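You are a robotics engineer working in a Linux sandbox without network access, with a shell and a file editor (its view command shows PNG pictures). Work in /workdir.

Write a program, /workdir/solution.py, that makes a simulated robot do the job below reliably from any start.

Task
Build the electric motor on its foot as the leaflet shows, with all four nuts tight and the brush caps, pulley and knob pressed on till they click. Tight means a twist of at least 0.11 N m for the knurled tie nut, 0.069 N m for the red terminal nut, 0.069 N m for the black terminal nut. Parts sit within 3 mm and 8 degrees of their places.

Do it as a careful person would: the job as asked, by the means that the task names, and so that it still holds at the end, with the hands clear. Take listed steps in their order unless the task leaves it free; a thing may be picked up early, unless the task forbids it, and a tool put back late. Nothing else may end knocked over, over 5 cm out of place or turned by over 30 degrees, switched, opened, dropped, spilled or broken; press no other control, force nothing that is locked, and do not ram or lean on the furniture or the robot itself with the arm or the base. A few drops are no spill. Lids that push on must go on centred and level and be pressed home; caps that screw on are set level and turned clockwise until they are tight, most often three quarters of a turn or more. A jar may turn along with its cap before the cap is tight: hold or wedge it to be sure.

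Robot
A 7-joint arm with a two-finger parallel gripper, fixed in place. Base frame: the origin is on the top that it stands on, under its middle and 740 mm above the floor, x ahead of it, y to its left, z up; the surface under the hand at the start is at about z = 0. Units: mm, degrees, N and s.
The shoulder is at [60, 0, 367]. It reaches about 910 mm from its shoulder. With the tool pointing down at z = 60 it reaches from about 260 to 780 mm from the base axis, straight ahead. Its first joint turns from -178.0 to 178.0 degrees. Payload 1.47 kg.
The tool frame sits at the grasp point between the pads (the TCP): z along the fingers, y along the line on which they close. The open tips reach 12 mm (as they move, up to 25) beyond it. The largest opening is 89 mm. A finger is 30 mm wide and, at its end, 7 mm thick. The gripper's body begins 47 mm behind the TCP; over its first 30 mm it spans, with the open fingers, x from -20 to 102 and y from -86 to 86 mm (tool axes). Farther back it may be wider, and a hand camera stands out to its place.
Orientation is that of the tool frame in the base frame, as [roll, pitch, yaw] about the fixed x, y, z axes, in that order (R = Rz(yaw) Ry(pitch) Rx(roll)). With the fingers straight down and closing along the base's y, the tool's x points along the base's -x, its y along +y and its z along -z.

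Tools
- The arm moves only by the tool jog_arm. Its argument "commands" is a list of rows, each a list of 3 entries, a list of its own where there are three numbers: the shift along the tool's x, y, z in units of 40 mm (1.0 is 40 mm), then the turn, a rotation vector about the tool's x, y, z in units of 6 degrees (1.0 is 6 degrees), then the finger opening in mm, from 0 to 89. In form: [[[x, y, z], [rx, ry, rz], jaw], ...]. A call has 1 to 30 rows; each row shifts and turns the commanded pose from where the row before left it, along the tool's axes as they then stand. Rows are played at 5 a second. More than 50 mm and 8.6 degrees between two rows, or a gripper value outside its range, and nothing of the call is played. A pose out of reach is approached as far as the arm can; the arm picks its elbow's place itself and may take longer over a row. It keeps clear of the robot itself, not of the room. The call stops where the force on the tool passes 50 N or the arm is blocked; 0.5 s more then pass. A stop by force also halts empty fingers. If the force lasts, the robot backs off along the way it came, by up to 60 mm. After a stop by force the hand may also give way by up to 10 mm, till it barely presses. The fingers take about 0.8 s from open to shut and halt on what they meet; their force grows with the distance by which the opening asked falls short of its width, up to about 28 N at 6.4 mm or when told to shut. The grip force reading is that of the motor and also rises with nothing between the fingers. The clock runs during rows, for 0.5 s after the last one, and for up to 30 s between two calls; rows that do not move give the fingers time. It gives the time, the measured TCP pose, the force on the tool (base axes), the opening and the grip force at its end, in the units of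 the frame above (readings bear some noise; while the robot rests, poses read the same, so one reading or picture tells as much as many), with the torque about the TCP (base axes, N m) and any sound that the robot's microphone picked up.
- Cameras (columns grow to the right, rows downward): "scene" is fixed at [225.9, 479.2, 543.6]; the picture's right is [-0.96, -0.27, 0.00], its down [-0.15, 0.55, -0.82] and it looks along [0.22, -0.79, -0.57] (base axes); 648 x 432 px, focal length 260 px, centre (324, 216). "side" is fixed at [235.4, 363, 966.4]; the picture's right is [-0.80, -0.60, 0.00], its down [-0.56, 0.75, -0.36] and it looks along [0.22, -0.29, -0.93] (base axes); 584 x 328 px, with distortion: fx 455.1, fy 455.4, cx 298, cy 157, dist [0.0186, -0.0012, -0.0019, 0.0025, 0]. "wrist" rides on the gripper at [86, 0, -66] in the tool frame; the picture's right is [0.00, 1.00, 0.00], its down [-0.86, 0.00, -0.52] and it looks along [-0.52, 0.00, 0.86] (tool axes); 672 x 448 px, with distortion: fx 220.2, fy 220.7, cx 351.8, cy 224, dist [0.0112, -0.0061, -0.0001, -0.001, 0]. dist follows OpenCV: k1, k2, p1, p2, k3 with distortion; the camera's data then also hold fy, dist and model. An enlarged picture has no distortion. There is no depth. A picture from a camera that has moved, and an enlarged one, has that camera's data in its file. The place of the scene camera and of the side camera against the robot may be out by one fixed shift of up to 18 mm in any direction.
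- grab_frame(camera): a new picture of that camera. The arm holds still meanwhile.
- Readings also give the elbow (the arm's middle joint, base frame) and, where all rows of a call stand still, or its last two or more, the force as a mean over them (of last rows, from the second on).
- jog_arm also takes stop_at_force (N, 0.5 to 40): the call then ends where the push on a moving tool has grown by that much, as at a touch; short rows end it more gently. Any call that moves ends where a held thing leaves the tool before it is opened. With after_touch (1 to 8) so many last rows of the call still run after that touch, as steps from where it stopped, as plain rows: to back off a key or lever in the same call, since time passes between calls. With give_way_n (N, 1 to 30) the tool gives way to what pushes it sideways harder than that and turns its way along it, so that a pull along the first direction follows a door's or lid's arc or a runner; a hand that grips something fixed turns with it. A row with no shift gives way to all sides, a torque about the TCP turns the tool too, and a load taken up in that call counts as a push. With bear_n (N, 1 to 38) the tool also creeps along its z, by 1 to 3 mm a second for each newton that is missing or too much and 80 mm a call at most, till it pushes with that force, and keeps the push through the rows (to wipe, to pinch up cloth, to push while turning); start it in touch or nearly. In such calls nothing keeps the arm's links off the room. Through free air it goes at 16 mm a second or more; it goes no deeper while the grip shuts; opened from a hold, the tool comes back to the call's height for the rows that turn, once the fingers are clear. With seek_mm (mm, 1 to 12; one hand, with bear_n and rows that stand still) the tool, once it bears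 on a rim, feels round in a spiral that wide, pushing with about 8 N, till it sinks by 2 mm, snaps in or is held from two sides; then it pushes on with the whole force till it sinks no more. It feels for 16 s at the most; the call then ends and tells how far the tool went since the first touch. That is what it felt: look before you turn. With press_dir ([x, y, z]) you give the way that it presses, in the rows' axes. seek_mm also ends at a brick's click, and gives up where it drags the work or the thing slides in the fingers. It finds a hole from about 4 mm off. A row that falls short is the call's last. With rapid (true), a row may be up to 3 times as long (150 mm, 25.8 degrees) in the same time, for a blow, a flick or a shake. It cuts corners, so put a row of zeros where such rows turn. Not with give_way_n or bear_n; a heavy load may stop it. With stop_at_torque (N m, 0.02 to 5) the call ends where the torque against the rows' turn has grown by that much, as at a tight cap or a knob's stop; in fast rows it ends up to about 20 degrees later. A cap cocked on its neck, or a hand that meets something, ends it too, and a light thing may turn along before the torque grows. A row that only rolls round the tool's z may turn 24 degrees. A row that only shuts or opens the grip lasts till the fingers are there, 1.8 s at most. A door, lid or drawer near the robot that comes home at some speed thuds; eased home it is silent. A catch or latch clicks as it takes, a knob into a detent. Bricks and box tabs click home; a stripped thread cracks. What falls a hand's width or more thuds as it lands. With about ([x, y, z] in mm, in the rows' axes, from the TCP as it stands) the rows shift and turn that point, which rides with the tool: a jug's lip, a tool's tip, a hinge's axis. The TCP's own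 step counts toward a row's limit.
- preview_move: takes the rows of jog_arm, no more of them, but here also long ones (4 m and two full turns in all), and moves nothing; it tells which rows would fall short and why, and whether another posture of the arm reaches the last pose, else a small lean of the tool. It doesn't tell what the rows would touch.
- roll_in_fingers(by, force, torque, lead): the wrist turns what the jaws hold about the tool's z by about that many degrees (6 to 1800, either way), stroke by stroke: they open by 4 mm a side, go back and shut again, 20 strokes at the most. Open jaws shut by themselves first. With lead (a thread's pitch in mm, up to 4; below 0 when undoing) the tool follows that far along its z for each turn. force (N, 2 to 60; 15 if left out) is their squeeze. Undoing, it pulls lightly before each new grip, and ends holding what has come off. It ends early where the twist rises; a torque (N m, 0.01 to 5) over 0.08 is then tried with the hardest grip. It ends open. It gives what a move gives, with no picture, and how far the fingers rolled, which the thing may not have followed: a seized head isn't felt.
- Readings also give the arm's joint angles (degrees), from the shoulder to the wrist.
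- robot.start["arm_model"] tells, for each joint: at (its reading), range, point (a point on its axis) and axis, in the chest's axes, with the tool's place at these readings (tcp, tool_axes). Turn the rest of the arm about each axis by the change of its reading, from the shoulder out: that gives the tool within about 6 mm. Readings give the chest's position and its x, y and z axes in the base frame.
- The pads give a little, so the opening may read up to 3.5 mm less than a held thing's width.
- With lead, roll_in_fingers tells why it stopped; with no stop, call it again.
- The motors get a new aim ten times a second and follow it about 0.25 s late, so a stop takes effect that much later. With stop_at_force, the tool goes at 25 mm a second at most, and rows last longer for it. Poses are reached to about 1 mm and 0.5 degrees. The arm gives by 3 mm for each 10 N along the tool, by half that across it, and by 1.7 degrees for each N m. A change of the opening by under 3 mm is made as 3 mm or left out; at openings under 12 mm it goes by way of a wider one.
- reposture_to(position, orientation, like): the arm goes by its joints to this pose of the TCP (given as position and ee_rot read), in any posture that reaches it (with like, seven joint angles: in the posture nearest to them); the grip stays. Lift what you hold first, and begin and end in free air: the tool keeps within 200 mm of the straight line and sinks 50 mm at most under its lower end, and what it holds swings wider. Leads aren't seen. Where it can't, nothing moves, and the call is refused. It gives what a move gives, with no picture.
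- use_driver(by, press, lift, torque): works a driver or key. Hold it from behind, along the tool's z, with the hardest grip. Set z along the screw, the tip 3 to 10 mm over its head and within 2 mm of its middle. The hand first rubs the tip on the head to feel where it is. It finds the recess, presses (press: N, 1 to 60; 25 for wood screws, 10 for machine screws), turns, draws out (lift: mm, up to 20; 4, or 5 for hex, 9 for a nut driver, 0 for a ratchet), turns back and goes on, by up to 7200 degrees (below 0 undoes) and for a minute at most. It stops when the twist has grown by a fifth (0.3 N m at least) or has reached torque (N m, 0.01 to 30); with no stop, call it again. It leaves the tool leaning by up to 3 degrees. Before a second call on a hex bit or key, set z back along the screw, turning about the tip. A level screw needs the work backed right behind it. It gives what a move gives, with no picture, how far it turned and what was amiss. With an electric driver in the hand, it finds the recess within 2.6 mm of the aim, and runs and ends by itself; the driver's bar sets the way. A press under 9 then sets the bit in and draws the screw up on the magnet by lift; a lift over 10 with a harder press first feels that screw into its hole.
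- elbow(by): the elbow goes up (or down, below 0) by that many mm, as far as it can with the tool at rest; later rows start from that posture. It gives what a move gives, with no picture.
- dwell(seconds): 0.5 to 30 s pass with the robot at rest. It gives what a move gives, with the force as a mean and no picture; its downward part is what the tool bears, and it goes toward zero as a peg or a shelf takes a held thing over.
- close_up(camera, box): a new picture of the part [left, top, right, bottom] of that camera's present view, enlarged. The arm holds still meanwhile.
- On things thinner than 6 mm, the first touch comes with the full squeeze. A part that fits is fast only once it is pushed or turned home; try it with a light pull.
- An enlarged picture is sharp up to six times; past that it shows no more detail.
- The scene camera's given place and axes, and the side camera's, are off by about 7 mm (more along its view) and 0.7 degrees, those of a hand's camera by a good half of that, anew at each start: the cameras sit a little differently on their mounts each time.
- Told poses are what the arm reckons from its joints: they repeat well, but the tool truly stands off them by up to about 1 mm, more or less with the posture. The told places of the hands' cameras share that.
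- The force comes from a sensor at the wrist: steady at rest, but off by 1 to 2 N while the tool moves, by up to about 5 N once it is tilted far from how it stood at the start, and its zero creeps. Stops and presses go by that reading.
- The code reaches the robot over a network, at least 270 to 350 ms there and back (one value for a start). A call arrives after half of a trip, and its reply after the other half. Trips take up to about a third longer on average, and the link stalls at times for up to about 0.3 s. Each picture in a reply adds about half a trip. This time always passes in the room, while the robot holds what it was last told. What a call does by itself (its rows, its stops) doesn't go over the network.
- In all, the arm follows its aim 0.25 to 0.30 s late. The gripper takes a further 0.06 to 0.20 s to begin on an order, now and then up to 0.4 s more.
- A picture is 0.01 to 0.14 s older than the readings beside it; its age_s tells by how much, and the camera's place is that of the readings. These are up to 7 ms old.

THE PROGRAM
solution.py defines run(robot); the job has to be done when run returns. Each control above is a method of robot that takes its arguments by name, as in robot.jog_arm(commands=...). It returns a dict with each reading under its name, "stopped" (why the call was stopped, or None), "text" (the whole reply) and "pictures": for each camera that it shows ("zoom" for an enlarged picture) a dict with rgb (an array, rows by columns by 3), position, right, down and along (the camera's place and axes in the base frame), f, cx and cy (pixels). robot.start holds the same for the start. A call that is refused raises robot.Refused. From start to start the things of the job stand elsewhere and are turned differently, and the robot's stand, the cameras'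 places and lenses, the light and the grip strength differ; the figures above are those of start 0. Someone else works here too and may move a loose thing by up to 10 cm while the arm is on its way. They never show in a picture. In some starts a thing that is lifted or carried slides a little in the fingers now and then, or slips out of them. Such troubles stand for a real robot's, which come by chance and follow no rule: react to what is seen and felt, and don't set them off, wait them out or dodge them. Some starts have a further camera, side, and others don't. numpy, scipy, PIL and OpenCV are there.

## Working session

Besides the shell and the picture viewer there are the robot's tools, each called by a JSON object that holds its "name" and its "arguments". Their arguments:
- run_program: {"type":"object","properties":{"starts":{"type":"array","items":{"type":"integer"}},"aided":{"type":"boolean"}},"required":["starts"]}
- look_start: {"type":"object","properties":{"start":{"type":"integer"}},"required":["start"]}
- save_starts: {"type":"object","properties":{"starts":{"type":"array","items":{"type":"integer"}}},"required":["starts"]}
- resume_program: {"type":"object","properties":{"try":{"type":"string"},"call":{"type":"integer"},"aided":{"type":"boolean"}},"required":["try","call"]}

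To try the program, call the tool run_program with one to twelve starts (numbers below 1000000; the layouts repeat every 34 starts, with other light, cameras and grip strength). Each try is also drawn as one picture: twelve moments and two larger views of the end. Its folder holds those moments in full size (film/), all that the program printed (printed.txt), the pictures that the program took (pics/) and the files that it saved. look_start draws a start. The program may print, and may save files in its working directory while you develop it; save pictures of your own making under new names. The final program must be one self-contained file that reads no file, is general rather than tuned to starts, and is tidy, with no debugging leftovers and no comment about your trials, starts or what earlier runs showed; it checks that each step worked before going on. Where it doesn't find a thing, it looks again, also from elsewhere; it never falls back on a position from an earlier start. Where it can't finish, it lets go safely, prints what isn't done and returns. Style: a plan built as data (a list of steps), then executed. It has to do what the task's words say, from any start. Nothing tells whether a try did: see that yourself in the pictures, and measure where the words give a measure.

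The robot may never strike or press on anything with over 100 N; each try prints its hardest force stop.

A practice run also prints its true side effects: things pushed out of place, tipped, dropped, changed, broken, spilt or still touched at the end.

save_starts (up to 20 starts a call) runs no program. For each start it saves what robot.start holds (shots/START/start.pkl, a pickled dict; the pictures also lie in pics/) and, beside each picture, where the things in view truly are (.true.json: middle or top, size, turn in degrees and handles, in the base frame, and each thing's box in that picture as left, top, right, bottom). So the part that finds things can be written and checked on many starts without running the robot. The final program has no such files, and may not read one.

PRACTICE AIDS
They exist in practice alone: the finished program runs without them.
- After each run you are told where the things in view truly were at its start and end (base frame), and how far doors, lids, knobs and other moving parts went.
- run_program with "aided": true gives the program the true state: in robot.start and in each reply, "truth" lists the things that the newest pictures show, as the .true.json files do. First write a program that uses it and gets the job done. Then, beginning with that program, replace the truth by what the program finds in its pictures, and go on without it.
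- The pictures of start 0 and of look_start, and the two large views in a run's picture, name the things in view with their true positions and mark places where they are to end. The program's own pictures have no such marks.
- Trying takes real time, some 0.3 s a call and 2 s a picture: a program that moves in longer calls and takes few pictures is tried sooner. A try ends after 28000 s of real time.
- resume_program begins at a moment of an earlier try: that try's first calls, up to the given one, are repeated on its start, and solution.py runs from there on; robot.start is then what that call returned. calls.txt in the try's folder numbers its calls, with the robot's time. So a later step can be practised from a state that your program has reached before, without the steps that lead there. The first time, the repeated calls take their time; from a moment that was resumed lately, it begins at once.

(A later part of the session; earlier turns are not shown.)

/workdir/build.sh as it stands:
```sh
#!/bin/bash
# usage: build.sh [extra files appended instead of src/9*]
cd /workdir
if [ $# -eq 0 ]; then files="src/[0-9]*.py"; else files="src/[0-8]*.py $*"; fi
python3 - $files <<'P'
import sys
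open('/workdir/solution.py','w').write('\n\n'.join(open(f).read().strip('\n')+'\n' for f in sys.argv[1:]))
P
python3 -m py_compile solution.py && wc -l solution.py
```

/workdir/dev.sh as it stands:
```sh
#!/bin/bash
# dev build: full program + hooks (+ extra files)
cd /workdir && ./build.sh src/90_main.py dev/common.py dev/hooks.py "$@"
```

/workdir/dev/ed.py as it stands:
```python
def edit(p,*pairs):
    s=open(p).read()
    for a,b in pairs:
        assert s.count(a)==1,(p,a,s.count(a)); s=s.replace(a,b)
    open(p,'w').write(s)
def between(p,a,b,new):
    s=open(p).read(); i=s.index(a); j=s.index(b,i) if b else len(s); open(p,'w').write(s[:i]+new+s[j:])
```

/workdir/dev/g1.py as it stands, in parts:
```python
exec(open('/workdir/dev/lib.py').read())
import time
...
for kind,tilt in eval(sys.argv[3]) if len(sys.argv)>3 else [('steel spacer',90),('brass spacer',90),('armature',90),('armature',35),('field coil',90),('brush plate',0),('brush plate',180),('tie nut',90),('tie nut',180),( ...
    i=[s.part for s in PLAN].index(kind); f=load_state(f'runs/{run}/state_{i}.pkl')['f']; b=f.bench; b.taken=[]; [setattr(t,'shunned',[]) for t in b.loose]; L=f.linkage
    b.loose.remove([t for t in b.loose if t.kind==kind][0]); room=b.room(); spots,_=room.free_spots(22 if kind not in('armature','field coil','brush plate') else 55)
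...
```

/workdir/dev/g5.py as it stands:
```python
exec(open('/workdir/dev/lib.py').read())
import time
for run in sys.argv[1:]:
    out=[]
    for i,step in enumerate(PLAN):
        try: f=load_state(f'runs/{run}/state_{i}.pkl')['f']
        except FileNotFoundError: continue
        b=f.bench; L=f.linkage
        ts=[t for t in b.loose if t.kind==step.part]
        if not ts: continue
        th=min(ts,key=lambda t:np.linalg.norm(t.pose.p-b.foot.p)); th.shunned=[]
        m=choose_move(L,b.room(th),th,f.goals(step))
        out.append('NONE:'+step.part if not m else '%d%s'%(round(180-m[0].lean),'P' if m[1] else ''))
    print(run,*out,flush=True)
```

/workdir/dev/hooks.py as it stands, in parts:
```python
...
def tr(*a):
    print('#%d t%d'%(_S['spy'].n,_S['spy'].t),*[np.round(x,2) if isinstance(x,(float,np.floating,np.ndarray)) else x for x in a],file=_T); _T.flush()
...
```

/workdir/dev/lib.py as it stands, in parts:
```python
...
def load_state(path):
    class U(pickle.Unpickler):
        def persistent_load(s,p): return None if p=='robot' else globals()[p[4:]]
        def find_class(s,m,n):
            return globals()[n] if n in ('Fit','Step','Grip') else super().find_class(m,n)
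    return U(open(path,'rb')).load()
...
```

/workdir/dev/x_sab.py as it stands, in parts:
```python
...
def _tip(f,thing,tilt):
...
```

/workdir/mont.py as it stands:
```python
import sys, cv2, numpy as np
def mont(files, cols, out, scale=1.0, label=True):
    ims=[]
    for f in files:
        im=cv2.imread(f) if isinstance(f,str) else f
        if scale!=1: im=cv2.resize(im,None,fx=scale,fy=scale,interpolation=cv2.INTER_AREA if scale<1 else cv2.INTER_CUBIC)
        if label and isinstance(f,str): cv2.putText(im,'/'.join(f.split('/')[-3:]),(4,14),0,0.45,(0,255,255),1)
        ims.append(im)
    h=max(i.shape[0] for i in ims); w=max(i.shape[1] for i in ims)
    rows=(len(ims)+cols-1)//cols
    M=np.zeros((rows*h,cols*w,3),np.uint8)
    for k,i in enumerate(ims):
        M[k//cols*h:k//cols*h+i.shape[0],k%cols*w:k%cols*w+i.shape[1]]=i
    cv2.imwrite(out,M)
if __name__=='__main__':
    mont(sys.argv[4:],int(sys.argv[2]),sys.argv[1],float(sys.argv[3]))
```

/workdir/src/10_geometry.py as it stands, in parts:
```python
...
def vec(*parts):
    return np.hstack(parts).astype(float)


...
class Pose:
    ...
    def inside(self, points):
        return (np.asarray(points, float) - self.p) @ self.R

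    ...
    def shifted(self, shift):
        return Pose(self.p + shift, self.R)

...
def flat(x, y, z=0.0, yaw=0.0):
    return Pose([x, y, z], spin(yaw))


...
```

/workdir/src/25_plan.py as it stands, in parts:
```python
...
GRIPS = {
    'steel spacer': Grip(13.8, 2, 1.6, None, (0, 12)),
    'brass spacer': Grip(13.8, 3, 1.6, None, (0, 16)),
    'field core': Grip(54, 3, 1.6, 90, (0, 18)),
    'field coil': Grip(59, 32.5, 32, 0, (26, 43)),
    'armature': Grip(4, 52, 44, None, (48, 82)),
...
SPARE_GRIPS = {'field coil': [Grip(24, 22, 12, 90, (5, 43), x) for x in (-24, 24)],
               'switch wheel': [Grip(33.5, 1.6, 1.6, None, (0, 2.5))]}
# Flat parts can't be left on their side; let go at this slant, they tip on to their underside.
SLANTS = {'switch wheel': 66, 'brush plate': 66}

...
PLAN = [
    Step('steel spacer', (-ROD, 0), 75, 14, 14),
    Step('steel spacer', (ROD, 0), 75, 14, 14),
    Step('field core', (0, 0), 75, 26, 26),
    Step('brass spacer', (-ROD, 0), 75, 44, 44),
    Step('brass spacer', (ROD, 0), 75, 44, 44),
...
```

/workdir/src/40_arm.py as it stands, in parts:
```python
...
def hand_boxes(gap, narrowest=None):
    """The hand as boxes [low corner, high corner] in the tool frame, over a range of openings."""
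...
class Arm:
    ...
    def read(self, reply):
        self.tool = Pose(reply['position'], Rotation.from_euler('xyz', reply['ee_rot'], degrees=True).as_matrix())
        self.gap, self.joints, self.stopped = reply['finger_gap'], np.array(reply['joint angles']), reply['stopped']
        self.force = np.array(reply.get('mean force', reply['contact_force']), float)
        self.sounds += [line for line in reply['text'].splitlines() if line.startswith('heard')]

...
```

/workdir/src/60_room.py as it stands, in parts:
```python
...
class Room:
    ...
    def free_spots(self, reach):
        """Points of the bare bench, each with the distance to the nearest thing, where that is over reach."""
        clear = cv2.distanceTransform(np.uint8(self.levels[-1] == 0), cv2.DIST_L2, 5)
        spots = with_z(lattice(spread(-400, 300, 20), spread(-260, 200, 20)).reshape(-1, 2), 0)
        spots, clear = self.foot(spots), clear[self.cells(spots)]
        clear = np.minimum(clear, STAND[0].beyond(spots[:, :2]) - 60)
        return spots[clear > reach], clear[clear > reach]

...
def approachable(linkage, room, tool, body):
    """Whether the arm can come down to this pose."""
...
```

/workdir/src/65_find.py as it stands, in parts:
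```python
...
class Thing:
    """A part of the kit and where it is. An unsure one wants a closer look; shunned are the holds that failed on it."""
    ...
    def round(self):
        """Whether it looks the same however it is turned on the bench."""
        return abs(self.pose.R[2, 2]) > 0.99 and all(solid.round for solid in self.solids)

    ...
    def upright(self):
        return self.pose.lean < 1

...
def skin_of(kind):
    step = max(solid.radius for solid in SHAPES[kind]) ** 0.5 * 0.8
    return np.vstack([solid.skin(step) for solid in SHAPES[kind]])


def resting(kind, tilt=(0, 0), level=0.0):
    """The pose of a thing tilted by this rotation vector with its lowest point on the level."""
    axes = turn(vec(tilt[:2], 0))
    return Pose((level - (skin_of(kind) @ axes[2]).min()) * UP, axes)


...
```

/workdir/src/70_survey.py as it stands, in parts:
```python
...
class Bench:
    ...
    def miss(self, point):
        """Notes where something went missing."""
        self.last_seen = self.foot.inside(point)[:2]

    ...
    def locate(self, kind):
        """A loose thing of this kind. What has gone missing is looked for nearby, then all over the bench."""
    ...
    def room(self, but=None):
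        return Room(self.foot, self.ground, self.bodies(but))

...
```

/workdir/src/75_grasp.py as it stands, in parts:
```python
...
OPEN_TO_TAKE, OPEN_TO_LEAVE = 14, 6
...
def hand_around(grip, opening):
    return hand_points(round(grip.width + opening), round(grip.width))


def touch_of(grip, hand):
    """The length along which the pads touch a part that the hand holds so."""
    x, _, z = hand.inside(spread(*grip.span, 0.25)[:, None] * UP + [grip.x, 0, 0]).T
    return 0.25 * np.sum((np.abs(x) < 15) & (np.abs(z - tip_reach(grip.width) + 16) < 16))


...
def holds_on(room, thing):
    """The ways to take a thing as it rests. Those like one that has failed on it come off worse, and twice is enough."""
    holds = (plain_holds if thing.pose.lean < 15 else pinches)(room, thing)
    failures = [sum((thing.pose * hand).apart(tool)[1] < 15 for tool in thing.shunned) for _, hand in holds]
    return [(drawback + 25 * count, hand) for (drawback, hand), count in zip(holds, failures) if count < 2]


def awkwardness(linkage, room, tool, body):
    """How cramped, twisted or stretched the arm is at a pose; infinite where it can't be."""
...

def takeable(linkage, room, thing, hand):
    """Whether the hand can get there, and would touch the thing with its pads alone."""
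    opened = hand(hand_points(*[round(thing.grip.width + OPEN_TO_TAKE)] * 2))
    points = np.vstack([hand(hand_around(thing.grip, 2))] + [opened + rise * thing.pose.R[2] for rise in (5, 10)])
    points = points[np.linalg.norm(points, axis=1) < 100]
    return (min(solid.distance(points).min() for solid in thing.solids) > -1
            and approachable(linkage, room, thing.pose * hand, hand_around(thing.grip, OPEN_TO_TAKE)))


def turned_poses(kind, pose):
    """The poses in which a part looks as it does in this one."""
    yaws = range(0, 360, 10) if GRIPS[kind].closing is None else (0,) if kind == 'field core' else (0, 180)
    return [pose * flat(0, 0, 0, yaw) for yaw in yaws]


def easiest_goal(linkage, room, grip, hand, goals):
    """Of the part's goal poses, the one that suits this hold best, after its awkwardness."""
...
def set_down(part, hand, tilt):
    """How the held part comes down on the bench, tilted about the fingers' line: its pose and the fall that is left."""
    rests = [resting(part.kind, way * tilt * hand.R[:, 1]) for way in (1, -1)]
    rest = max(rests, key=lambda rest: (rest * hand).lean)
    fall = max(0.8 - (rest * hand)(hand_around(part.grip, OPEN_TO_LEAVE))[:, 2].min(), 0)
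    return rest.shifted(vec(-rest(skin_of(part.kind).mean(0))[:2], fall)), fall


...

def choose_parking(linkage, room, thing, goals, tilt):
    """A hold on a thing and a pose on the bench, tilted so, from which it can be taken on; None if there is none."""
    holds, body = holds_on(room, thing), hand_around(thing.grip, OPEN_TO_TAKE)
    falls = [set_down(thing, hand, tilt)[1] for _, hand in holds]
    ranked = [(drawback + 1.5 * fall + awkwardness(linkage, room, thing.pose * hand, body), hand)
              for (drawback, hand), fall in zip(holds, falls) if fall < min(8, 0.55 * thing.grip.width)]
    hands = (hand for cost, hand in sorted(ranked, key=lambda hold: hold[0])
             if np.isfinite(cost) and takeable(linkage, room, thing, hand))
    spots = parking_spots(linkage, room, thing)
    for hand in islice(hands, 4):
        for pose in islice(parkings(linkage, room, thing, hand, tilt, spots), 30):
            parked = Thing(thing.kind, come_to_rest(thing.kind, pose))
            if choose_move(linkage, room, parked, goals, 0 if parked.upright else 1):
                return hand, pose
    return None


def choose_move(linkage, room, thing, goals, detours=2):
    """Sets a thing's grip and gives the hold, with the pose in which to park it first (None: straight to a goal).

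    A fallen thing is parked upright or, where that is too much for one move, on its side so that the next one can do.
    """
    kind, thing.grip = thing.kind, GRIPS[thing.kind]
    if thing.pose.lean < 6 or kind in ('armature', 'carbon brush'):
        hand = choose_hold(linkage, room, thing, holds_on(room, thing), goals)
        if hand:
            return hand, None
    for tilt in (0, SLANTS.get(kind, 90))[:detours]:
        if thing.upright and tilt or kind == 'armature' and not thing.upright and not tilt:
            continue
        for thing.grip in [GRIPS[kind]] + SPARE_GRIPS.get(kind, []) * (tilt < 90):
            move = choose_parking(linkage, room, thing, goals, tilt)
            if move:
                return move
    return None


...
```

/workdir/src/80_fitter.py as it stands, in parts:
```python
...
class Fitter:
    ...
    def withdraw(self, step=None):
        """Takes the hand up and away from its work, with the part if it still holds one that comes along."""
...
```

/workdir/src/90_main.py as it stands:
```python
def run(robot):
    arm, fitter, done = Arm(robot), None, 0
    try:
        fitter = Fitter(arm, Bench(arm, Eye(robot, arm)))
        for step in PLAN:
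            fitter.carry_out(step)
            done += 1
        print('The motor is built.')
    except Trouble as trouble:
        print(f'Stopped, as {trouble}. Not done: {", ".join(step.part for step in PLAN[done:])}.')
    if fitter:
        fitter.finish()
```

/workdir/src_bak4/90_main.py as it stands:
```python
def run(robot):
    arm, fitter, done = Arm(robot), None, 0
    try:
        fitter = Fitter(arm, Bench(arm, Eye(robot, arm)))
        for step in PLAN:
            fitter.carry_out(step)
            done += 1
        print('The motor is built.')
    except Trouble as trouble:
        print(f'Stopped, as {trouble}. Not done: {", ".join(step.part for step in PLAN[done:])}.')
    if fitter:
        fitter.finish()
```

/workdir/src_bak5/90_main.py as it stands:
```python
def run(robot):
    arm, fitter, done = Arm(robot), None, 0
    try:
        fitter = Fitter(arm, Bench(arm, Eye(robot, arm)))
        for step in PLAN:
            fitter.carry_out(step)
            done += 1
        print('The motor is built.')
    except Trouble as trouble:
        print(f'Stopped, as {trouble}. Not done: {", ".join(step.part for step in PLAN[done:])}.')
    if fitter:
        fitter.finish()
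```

```bash
cd /workdir && cat > dev/g6.py <<'P'
exec(open('/workdir/dev/lib.py').read())
from collections import Counter
run=sys.argv[1]; rng=np.random.default_rng(int(sys.argv[2])); kind,tilt=sys.argv[3],int(sys.argv[4])
i=[s.part for s in PLAN].index(kind); f=load_state(f'runs/{run}/state_{i}.pkl')['f']; b=f.bench; b.taken=[]; L=linkage=f.linkage
b.loose.remove([t for t in b.loose if t.kind==kind][0]); room=b.room(); spots,_=room.free_spots(55)
spots=spots[(np.linalg.norm(spots-b.foot.p,axis=1)<260)]
r=resting(kind,(0,tilt)); r=r.shifted(vec(-r(skin_of(kind).mean(0))[:2],0))
th=thing=Thing(kind,flat(*spots[rng.integers(len(spots))],rng.uniform(0,360))*r); goals=turned_poses(kind,b.foot*flat(*PLAN[i].at,PLAN[i].rest))
print(th.pose.p)
for th.grip in [GRIPS[kind]]+SPARE_GRIPS.get(kind,[]):
    H=holds_on(room,th); body=hand_around(th.grip,OPEN_TO_TAKE); print(th.grip,len(H))
    seen=set()
    for d,h in H:
        a=awkwardness(L,room,th.pose*h,body)
        key=(round(180-h.lean),round(touch_of(th.grip,h)))
        if key in seen or not np.isfinite(a): continue
        seen.add(key)
        print(' lean',key,'d %.1f aw %.1f'%(d,a),'take',takeable(L,room,th,h),'goal %.1f'%easiest_goal(L,room,th.grip,h,goals)[0],'falls',[round(float(set_down(th,h,t)[1]),1) for t in (0,66,90)])
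P
python3 dev/g6.py 039_start100 1 'brush plate' 0; python3 dev/g6.py 039_start100 1 'brush plate' 180 | head -30;  python3 dev/g6.py 039_start100 1 'switch wheel' 180 | head -50
```

```text
[   7.32 -449.6     0.  ]
Grip(width=48, tips=-3, floor=-7.4, closing=90, span=(0, 3), x=0) 10
 lean (0, 2) d 0.0 aw 0.4 take True goal 0.1 falls [0.1, 0.0, 10.8]
[   7.32 -449.6    11.  ]
Grip(width=48, tips=-3, floor=-7.4, closing=90, span=(0, 3), x=0) 193
 lean (180, 3) d 12.3 aw 0.6 take True goal inf falls [313.4, 121.6, 63.8]
 lean (160, 3) d 13.3 aw 0.7 take True goal inf falls [315.1, 79.2, 29.1]
 lean (152, 3) d 13.7 aw 0.6 take True goal inf falls [304.7, 11.5, 0.0]
 lean (145, 3) d 14.1 aw 40.5 take True goal inf falls [291.1, 0.0, 0.0]
 lean (135, 3) d 14.6 aw 0.7 take True goal inf falls [262.7, 35.5, 0.0]
 lean (126, 3) d 15.0 aw 0.7 take True goal inf falls [230.5, 16.3, 0.0]
 lean (120, 3) d 15.3 aw 0.7 take True goal inf falls [205.7, 2.6, 0.0]
 lean (160, 2) d 19.0 aw 0.8 take True goal inf falls [315.1, 68.9, 17.9]
 lean (120, 2) d 19.3 aw 0.8 take True goal inf falls [205.7, 0.0, 0.0]
 lean (152, 2) d 19.3 aw 1.5 take True goal inf falls [304.7, 5.1, 0.0]
 lean (135, 2) d 22.4 aw 0.8 take True goal inf falls [262.7, 30.4, 0.0]
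[  87.32 -489.59   12.  ]
Grip(width=13.6, tips=4.2, floor=4, closing=None, span=(3, 12), x=0) 1163
 lean (180, 8) d 4.7 aw 0.1 take True goal inf falls [314.5, 156.2, 101.3]
 lean (160, 8) d 6.4 aw 0.1 take True goal inf falls [316.1, 121.7, 75.3]
 lean (160, 7) d 6.7 aw 0.1 take True goal inf falls [316.1, 120.0, 73.4]
 lean (152, 8) d 6.7 aw 0.1 take True goal inf falls [305.5, 51.7, 12.1]
 lean (145, 8) d 7.2 aw 0.1 take True goal inf falls [291.3, 36.8, 10.2]
 lean (160, 6) d 7.3 aw 0.1 take True goal inf falls [316.1, 118.3, 71.6]
 lean (152, 7) d 7.4 aw 0.1 take True goal inf falls [305.5, 50.1, 10.4]
 lean (135, 7) d 8.0 aw 0.1 take True goal inf falls [263.1, 70.0, 10.1]
 lean (145, 6) d 8.2 aw 0.1 take True goal inf falls [291.3, 35.3, 8.6]
 lean (126, 7) d 8.3 aw 0.1 take True goal inf falls [230.7, 48.1, 3.3]
 lean (152, 6) d 8.4 aw 0.1 take True goal inf falls [305.5, 48.4, 8.6]
 lean (120, 7) d 8.6 aw 0.1 take True goal inf falls [205.7, 32.5, 0.7]
 lean (160, 5) d 9.0 aw 0.1 take True goal inf falls [316.1, 114.9, 67.8]
 lean (120, 6) d 9.2 aw 0.1 take True goal inf falls [205.7, 34.3, 2.7]
 lean (126, 6) d 9.4 aw 0.1 take True goal inf falls [230.7, 50.2, 5.6]
 lean (145, 5) d 9.4 aw 0.1 take True goal inf falls [291.3, 33.9, 6.9]
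 lean (135, 6) d 9.5 aw 0.1 take True goal inf falls [263.1, 68.7, 8.7]
 lean (152, 5) d 9.9 aw 0.1 take True goal inf falls [305.5, 46.8, 6.8]
 lean (160, 4) d 9.9 aw 0.1 take True goal inf falls [316.1, 113.2, 65.9]
 lean (126, 5) d 10.4 aw 0.1 take True goal inf falls [230.7, 51.3, 6.8]
 lean (120, 5) d 10.7 aw 0.1 take True goal inf falls [205.7, 36.1, 4.7]
 lean (152, 4) d 11.4 aw 0.1 take True goal inf falls [305.5, 45.2, 5.1]
 lean (135, 4) d 11.7 aw 0.1 take True goal inf falls [263.1, 67.4, 7.3]
 lean (126, 4) d 11.7 aw 0.1 take True goal inf falls [230.7, 52.4, 8.0]
 lean (145, 4) d 11.8 aw 0.1 take True goal inf falls [291.3, 32.4, 5.3]
 lean (120, 4) d 12.5 aw 0.1 take True goal inf falls [205.7, 37.9, 6.7]
Grip(width=33.5, tips=1.6, floor=1.6, closing=None, span=(0, 2.5), x=0) 2052
 lean (180, 3) d 14.5 aw 0.1 take True goal inf falls [313.9, 156.0, 101.3]
 lean (160, 3) d 15.5 aw 0.1 take True goal inf falls [315.6, 113.1, 66.1]
 lean (152, 3) d 15.9 aw 0.1 take True goal inf falls [305.0, 45.2, 5.0]
 lean (145, 3) d 16.3 aw 0.1 take True goal inf falls [290.8, 32.4, 5.3]
 lean (135, 3) d 16.8 aw 0.1 take True goal inf falls [262.7, 68.8, 9.0]
 lean (160, 2) d 17.0 aw 40.5 take True goal inf falls [320.5, 63.6, 10.1]
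 lean (126, 3) d 17.2 aw 0.1 take True goal inf falls [230.3, 49.4, 4.4]
 lean (120, 3) d 17.5 aw 0.1 take True goal inf falls [205.4, 35.5, 3.7]
 lean (145, 2) d 17.9 aw 0.1 take True goal inf falls [290.8, 26.5, 0.0]
 lean (126, 2) d 19.0 aw 0.1 take True goal inf falls [231.7, 57.5, 12.6]
 lean (120, 2) d 19.3 aw 0.1 take True goal inf falls [207.7, 42.8, 10.7]
 lean (152, 2) d 19.4 aw 0.1 take True goal inf falls [305.0, 37.2, 0.0]
 lean (135, 2) d 22.2 aw 4.4 take True goal inf falls [269.3, 71.5, 9.0]
```

```bash
cd /workdir && python3 - <<'P'
exec(open('/workdir/dev/ed.py').read())
p='src/75_grasp.py'
between(p,'def takeable(','def turned_poses','''def takeable(linkage, room, thing, hand):
    """Whether the hand can get there, and would touch the thing with its pads alone."""
    opened = thing.grip.width + OPEN_TO_TAKE
    for narrowest, rise in ((thing.grip.width + 1, 0), (opened, 5), (opened, 10)):
        points, boxes = hand.inside(skin_of(thing.kind) - rise * thing.pose.R[2]), hand_boxes(opened, narrowest)
        if any(((points > low + 1) & (points < high - 1)).all(1).any() for low, high in boxes):
            return False
    return approachable(linkage, room, thing.pose * hand, hand_around(thing.grip, OPEN_TO_TAKE))


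''')
edit(p,("def choose_parking(linkage, room, thing, goals, tilt):","def choose_parking(linkage, room, thing, goals, tilt, detours):"),
("goals, 0 if parked.upright else 1):","goals, 0 if parked.upright else detours):"),
("def choose_move(linkage, room, thing, goals, detours=2):","def choose_move(linkage, room, thing, goals, detours=3):"),
("    for tilt in (0, SLANTS.get(kind, 90))[:detours]:\n        if thing.upright and tilt or kind == 'armature' and not thing.upright and not tilt:",
"    for count, tilt in enumerate(SLANTS.get(kind, (0, 90))[:detours]):\n        if thing.upright and tilt or kind == 'armature' and not thing.upright and not tilt:"),
("SPARE_GRIPS.get(kind, []) * (tilt < 90):\n            move = choose_parking(linkage, room, thing, goals, tilt)","SPARE_GRIPS.get(kind, []) * (tilt != 90):\n            move = choose_parking(linkage, room, thing, goals, tilt, count)"))
edit('src/25_plan.py',("""# Flat parts can't be left on their side; let go at this slant, they tip on to their underside.
SLANTS = {'switch wheel': 66, 'brush plate': 66}""","""# The tilts at which flat parts are let go to turn them up, as they can't lie on a side; from 66 they tip upright.
SLANTS = {'switch wheel': (0, 66, 137), 'brush plate': (0, 66)}"""))
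P
./build.sh; (timeout 560 python3 dev/g1.py 039_start100 1 > /tmp/g1.txt 2>&1; timeout 300 python3 dev/g1.py 039_start99 2 "[('switch wheel',180),('switch wheel',137),('brush plate',0),('brush plate',180)]*3" >> /tmp/g1.txt 2>&1 ) & timeout 560 python3 dev/g5.py $(ls runs | grep -E "^034|^039" | head -40); wait; cat /tmp/g1.txt
```

```text
2141 solution.py
034_start122 0 0 0 0 0 28P 110P 0 0 0 0 0 20 20 0 0 0 0 0
034_start91 0 0 10 0 20 0 0 0 0 0 0 0 0 20 0 0 0 0 0
034_start92 0 10 0 0 0 0 0 0 0 0 0 0 0 0 0 0 0 0 0
034_start93 0 0 0 0 28 0 0 0 0 0 0 0 0 0 0 0 0 0 0
034_start94 0 0 0 0 0 0 28 0 0 0 0 0 0 0 0 0 10 0 10
034_start95 0 0 0 0 0 0 10 10 0 36 0 0 0 36 0 0 0 10 10
034_start96 0 0 0 0 28 0 0 0 0 0 0 0 0 0 0 0 NONE:red nut
034_start97 0 0 0 0 0 0 36 0 0 0 0 0
039_start100 0 0 0 0 0 0 0 0 0 0 0 0 0 0 0 10 0 0 10
039_start101 0 0 0 20 0 0 0 0 0 0 0 0 0 0 0 0 0 0 0
039_start114 0 0 0 0 0 0 0 0 0 10 0 0 0 0 0 60 0 0 10
039_start130 0 0 0 0 28 0 0 0 0 0 0 0 0 0 0 0 NONE:red nut 10 0
039_start131 0 0 0 0 0 0 36 0 0 0 0 0 0 20 0 0 0 0 0
039_start156 0 0 0 0 0 28P 110P 0 0 0 0 0 20 20 0 0 0 0 0
039_start98 0 0 0 0 0 0 0 10 0 20 0 0 0 36 0 0 0 0 0
039_start99 0 0 0 0 0 36 0 0 0 0 0 0 0 0 0 0 10 20 0
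steel spacer 90  | pick w13 0 tw 63 touch 12.2 park 89 hand 0 fall 0.1 (2s) | pick w13 54 tw 145 touch 3.8 park 0 hand 36 fall 6.9 (1s) | pick w13 0 tw 4 touch 10.0 -> goal L 0 (0s)
brass spacer 90  | pick w13 54 tw -32 touch 7.0 park 0 hand 36 fall 6.1 (1s) | pick w13 0 tw -3 touch 13.0 -> goal L 0 (0s)
armature 90  | pick w4 35 tw 27 touch 34.0 -> goal L 55 (1s)
armature 35  | pick w4 0 tw 34 touch 31.8 -> goal L 35 (0s)
field coil 90  | pick w59 0 tw -28 touch 17.2 park 90 hand 0 fall 0.1 (1s) | pick w59 45 tw 1 touch 17.0 park 0 hand 45 fall 0.0 (0s) | pick w59 0 tw 1 touch 10.5 -> goal L 0 (0s)
brush plate 0  NONE(0s)
brush plate 180  NONE(1s)
tie nut 90  | pick w19 28 tw -89 touch 5.8 park 0 hand 61 fall 8.0 (0s) | pick w19 0 tw -3 touch 8.0 -> goal L 0 (0s)
tie nut 180  | pick w19 59 tw 45 touch 7.2 park 90 hand 30 fall 6.6 (5s) | pick w19 60 tw 6 touch 5.2 park 0 hand 30 fall 6.7 (0s) | pick w19 0 tw -3 touch 8.0 -> goal L 0 (0s)
carbon brush 90  | pick w6 0 tw -3 touch 9.2 park 90 hand 0 fall 0.0 (2s) | pick w6 54 tw -6 touch 2.8 -> goal L 36 (1s)
brush cap 90  | pick w14 59 tw -82 touch 5.0 park 0 hand 30 fall 2.2 (1s) | pick w14 0 tw 3 touch 12.0 -> goal L 0 (1s)
brush cap 180  | pick w14 28 tw -30 touch 4.0 park 89 hand 62 fall 0.0 (6s) | pick w14 27 tw -20 touch 6.2 park 0 hand 61 fall 7.3 (1s) | pick w14 0 tw -1 touch 12.2 -> goal L 0 (0s)
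pulley 180  | pick w26 59 tw 22 touch 7.8 park 90 hand 29 fall 1.2 (6s) | pick w26 59 tw -3 touch 5.0 park 0 hand 30 fall 5.7 (1s) | pick w26 0 tw -3 touch 7.5 -> goal L 0 (0s)
red nut 180  | pick w19 59 tw -83 touch 7.0 park 90 hand 29 fall 4.9 (6s) | pick w19 59 tw -22 touch 5.5 park 0 hand 30 fall 5.2 (1s) | pick w19 0 tw -1 touch 9.5 -> goal L 0 (0s)
switch knob 180  | pick w16 59 tw 99 touch 6.2 park 90 hand 29 fall 5.2 (7s) | pick w16 59 tw -5 touch 5.5 park 0 hand 30 fall 6.4 (1s) | pick w16 0 tw 4 touch 9.0 -> goal L 0 (0s)
switch wheel 180  | pick w33 0 tw -5 touch 2.8 park 137 hand 43 fall 0.0 (18s) | pick w33 35 tw 1 touch 2.8 park 66 hand 36 fall 0.0 (2s) | pick w13 0 tw 1 touch 8.0 -> goal L 0 (0s)
switch wheel 137  | pick w33 19 tw -24 touch 2.8 park 66 hand 50 fall 0.0 (1s) | pick w13 0 tw -3 touch 8.0 -> goal L 0 (0s)
switch wheel 180  | pick w33 19 tw 0 touch 2.8 park 137 hand 23 fall 0.0 (26s) | pick w33 19 tw -3 touch 2.8 park 66 hand 50 fall 0.0 (2s) | pick w13 0 tw -3 touch 8.0 -> goal L 0 (0s)
switch wheel 137  | pick w33 34 tw 83 touch 2.8 park 66 hand 35 fall 0.0 (2s) | pick w13 0 tw -3 touch 8.0 -> goal L 0 (0s)
brush plate 0  | pick w48 0 tw -2 touch 2.5 -> goal L 0 (0s)
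brush plate 180  | pick w48 60 tw 62 touch 3.2 park 66 hand 54 fall 0.0 (1s) | pick w48 0 tw -71 touch 2.5 -> goal L 0 (0s)
switch wheel 180  | pick w33 0 tw -7 touch 2.8 park 136 hand 43 fall 0.0 (19s) | pick w33 19 tw -91 touch 2.8 park 66 hand 50 fall -0.0 (2s) | pick w13 0 tw -2 touch 8.0 -> goal L 0 (0s)
switch wheel 137  | pick w33 20 tw 80 touch 2.8 park 65 hand 51 fall 0.0 (2s) | pick w13 0 tw -3 touch 8.0 -> goal L 0 (0s)
brush plate 0  | pick w48 0 tw -16 touch 2.5 -> goal L 0 (0s)
brush plate 180  NONE(1s)
switch wheel 180  | pick w33 0 tw 0 touch 2.8 park 137 hand 43 fall 0.0 (19s) | pick w33 35 tw -63 touch 2.8 park 65 hand 36 fall 0.0 (2s) | pick w13 0 tw -11 touch 8.0 -> goal L 0 (0s)
switch wheel 137  | pick w33 35 tw -59 touch 2.8 park 66 hand 36 fall 0.0 (2s) | pick w13 0 tw -3 touch 8.0 -> goal L 0 (0s)
brush plate 0  | pick w48 0 tw -54 touch 2.5 -> goal L 0 (0s)
brush plate 180  NONE(1s)
```

```bash
cd /workdir && sed -i "s/'brush plate': (0, 66)}/'brush plate': (0, 66, 180)}/" src/25_plan.py && cat dev/x_slip.py dev/x_torq.py dev/x_res.py; cat dev/common.py | head -40; timeout 300 python3 dev/g1.py 039_start99 2 "[('brush plate',180)]*6"
```

```text
# practice only: lets parts fall somewhere on their way, as a slip would
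P_DROP=.5; NEAR=.55; SKIP_SCREW=True
_carry=Fitter.carry; _done=set()
def _carry2(f,pose):
    arm,b=f.arm,f.bench; i=_S['i']; R=np.random.default_rng(int(abs(b.foot.p[0]*1000))+i)
    if i in _done or R.random()>(P_DROP(i) if callable(P_DROP) else P_DROP): return _carry(f,pose)
    _done.add(i); goal=pose*f.in_hand.inverse(); load=f.in_hand(skin_of(f.held.kind))
    up,down=plan_route(arm,b.room(),goal,np.vstack([hand_points(round(arm.gap)+1,round(arm.gap)),load]))
    arm.go(*up[2::2],up[-1]); J=postures_between(arm.joints,f.linkage.posture(down[0]))
    path=[f.linkage.place(J[0]+s*(J[-1]-J[0]))[0] for s in np.linspace(0,1,60)]
    d=np.array([np.linalg.norm((p.p-path[-1].p)[:2]) for p in path])
    k=int(np.argmin(abs(d-R.uniform(0,min(90,d[0]) if R.random()<NEAR else d[0])))); k=min(k,58)
    arm.swing(path[k]); way=unit(path[-1].p-path[k].p)*min(R.uniform(5,40),d[k])
    rows,g=arm.rows([arm.aim.shifted(way)],max(np.linalg.norm(way)/4,.1)); w=arm.gap
    for r in rows: r[2]=min(w+25,89)
    arm.read(arm.robot.jog_arm(commands=rows)); arm.aim=arm.tool; arm.play(max(w-8,0),None,None)
    tr('SAB drop',f.held.kind,b.foot.inside((arm.tool*f.in_hand).p).round())
    raise Trouble('the arm was held up on its way')
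Fitter.carry=_carry2
_co=Fitter.carry_out
def _co2(f,step): _S['i']=PLAN.index(step); _co(f,step)
Fitter.carry_out=_co2
if SKIP_SCREW: Fitter.screw=lambda f,step,nut:None
def run(robot):
    arm=Arm(robot)
    foot=flat(450.3,296.7,0,0)
    built=[Thing(s.part,foot*flat(*s.at,s.seat)) for s in PLAN]
    def truth(p):
        for t in robot.grab_frame(camera='wrist')['truth']:
            if 'nut' in t['name'] and np.linalg.norm(np.array(t['centre'])[:2]-p[:2])<6: return t['yaw']
    for i in (9,16):
        s,nut=PLAN[i],built[i]
        room=Room(foot,0,[(foot,FOOT)]+[t.body for t in built if t is not nut]); full=Room(foot,0,[(foot,FOOT)]+[t.body for t in built])
        stroke=choose_stroke(arm.linkage,room,nut.grip,nut.pose); op=nut.grip.width+6
        travel(arm,full,stroke[-1].raised(25),op)
        y0=truth(nut.pose.p); print(s.part,'before',y0,len(stroke))
        ang=lambda:wrap(truth(nut.pose.p)-y0)
        for n in range(8):
            arm.play(stroke[-1],None,step=4,stop_at_force=6); arm.go(0,None,bound=True)
            arm.read(robot.jog_arm(commands=[[[0,0,0],[0,0,-.25],0]]*30)); arm.aim=arm.tool
            a=ang(); print('loosened',a); arm.go(op,None)
            if a>60: break
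        arm.go(stroke[0],None); arm.go(0,None,bound=True); robot.dwell(seconds=2)
        for thr in (.02,.03,.04,.055,.069,.085,.1,.11,.125,.14,.16,.18):
              out=[]
              for n in range(6):
                r=robot.jog_arm(commands=[[[0,0,0],[0,0,.2],0]]*25,stop_at_torque=thr); arm.read(r); arm.aim=arm.tool
                st=bool(r['stopped']); out.append((int(st),int(ang())))
                arm.go(op,None); arm.go(stroke[n%3],None); arm.go(0,None,bound=True); robot.dwell(seconds=2)
                if len(out)>1 and (out[-1][0] and out[-2][0] or thr>.13): break
              print('  thr',thr,out,arm.sounds)
        arm.go(op,None); arm.go(arm.aim.raised(25),None,step=10)
_run2=run
def run(robot):
    global RESUME
    if robot.start['time']>1:
        _S['spy']=spy=Spy(robot)
        for p in sorted(glob.glob('/workdir/runs/%s/state_*.pkl'%RUNS),key=os.path.getmtime):
            n=p.split('state_')[1][:-4]
            line=[l for l in open(os.path.dirname(p)+'/trace.txt') if ' STEP %s '%n in l]
            if line and abs(int(line[0].split()[1][1:])-robot.start['time'])<1.5:
                if np.linalg.norm(load_state(p,spy)['f'].arm.tool.p-robot.start['position'])<1: RESUME=p; break
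        else: raise SystemExit('no state')
    _run2(robot)
RUNS='0[3-9][4-9]_*'
import pickle, os, time, json, glob
np.set_printoptions(precision=2,suppress=True,linewidth=200)
class Spy:
    """logs calls; counts them"""
    Refused=None
    def __init__(s,robot,n=0): s.r=robot; s.start=robot.start; s.Refused=robot.Refused; s.n=n; s.t=0; s.log=open('calls_full.txt','w')
    def __getattr__(s,name):
        f=getattr(s.r,name)
        def g(**k):
            r=f(**k); s.n+=1; s.t=r.get('time',s.t)
            s.log.write('#%d %s %s\n'%(s.n,name,{a:(b if a!='commands' else len(b)) for a,b in k.items()}))
            if 'position' in r: s.log.write('   '+' | '.join(l for l in r['text'].split('\n') if not l.startswith('chest') and not l.startswith('truth'))[:900]+'\n')
            s.log.flush(); return r
        return g
def save_state(name,spy,**objs):
    class P(pickle.Pickler):
        def persistent_id(s,o):
            if o is spy: return 'robot'
            if isinstance(o,type) and o.__module__==Pose.__module__: return 'cls:'+o.__name__
    with open(f'state_{name}.pkl','wb') as f: P(f).dump(dict(objs,n=spy.n))
    print('STATE',name,'call',spy.n)
def load_state(path,spy):
    class U(pickle.Unpickler):
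        def persistent_load(s,p): return spy if p=='robot' else globals()[p[4:]]
    d=U(open(path,'rb')).load(); spy.n=d['n']; return d
def note(tag,view,items=()):
    im=view.rgb[:,:,::-1].copy()
    for it in items:
        pts,n=view.edges(it[1],it[0],1.0)
        for u in view.project(it[0](pts)): cv2.circle(im,tuple(np.round(u*8).astype(int)),7,it[2] if len(it)>2 else (0,255,0),-1,cv2.LINE_AA,3)
    note.n=getattr(note,'n',0)+1; os.makedirs('o',exist_ok=True); cv2.imwrite('o/%03d_%s.jpg'%(note.n,tag.replace(' ','_')),im)
brush plate 180  | pick w48 0 tw -50 touch 3.2 park 180 hand 0 fall 0.1 (2s) | pick w48 59 tw -5 touch 3.2 park 66 hand 54 fall 0.0 (1s) | pick w48 0 tw 74 touch 2.5 -> goal L 0 (0s)
brush plate 180  | pick w48 0 tw 78 touch 3.2 park 180 hand 0 fall 0.1 (7s) | pick w48 59 tw 60 touch 3.2 park 66 hand 54 fall -0.0 (1s) | pick w48 0 tw -28 touch 2.5 -> goal L 0 (0s)
brush plate 180  | pick w48 0 tw -2 touch 3.2 park 180 hand 0 fall 0.1 (7s) | pick w48 59 tw 60 touch 3.2 park 66 hand 54 fall -0.0 (1s) | pick w48 0 tw -28 touch 2.5 -> goal L 0 (0s)
brush plate 180  | pick w48 60 tw 62 touch 3.2 park 66 hand 54 fall 0.0 (1s) | pick w48 0 tw -71 touch 2.5 -> goal L 0 (0s)
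brush plate 180  | pick w48 0 tw 45 touch 3.2 park 180 hand 0 fall 0.1 (2s) | pick w48 59 tw 0 touch 3.2 park 66 hand 53 fall 0.0 (1s) | pick w48 0 tw -63 touch 2.5 -> goal L 0 (0s)
brush plate 180  | pick w48 0 tw 62 touch 3.2 park 179 hand 0 fall 0.1 (7s) | pick w48 60 tw 60 touch 3.2 park 66 hand 53 fall 0.0 (1s) | pick w48 0 tw -71 touch 2.5 -> goal L 0 (0s)
```

```bash
cd /workdir && cat > dev/x_w.py <<'P'
def _sab(f,step):
    global _R
    b=f.bench; i=PLAN.index(step); _R=np.random.default_rng(int(abs(b.foot.p[0]*100))+i)
    if step.part not in ('brush plate','switch wheel'): return
    try:
        thing=b.locate(step.part); tr('SAB',step.part)
        if not _tip(f,thing,114 if step.part=='brush plate' else 92): return tr('SAB cannot')
        if step.part=='switch wheel' and _R.random()<.6:
            b.loose.remove(thing); b.miss(thing.pose.p); thing=b.locate(step.part); thing.grip=SPARE_GRIPS[step.part][0]
            if _tip(f,thing,180): tr('SAB flipped')
        tr('SAB done',b.foot.inside(thing.pose.p),thing.pose.lean)
        b.loose.remove(thing); b.miss(thing.pose.p)
    except Trouble as t: tr('SAB failed',t); f.withdraw()
P
./dev.sh dev/x_sab.py dev/x_w.py
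```

```text
2305 solution.py
```

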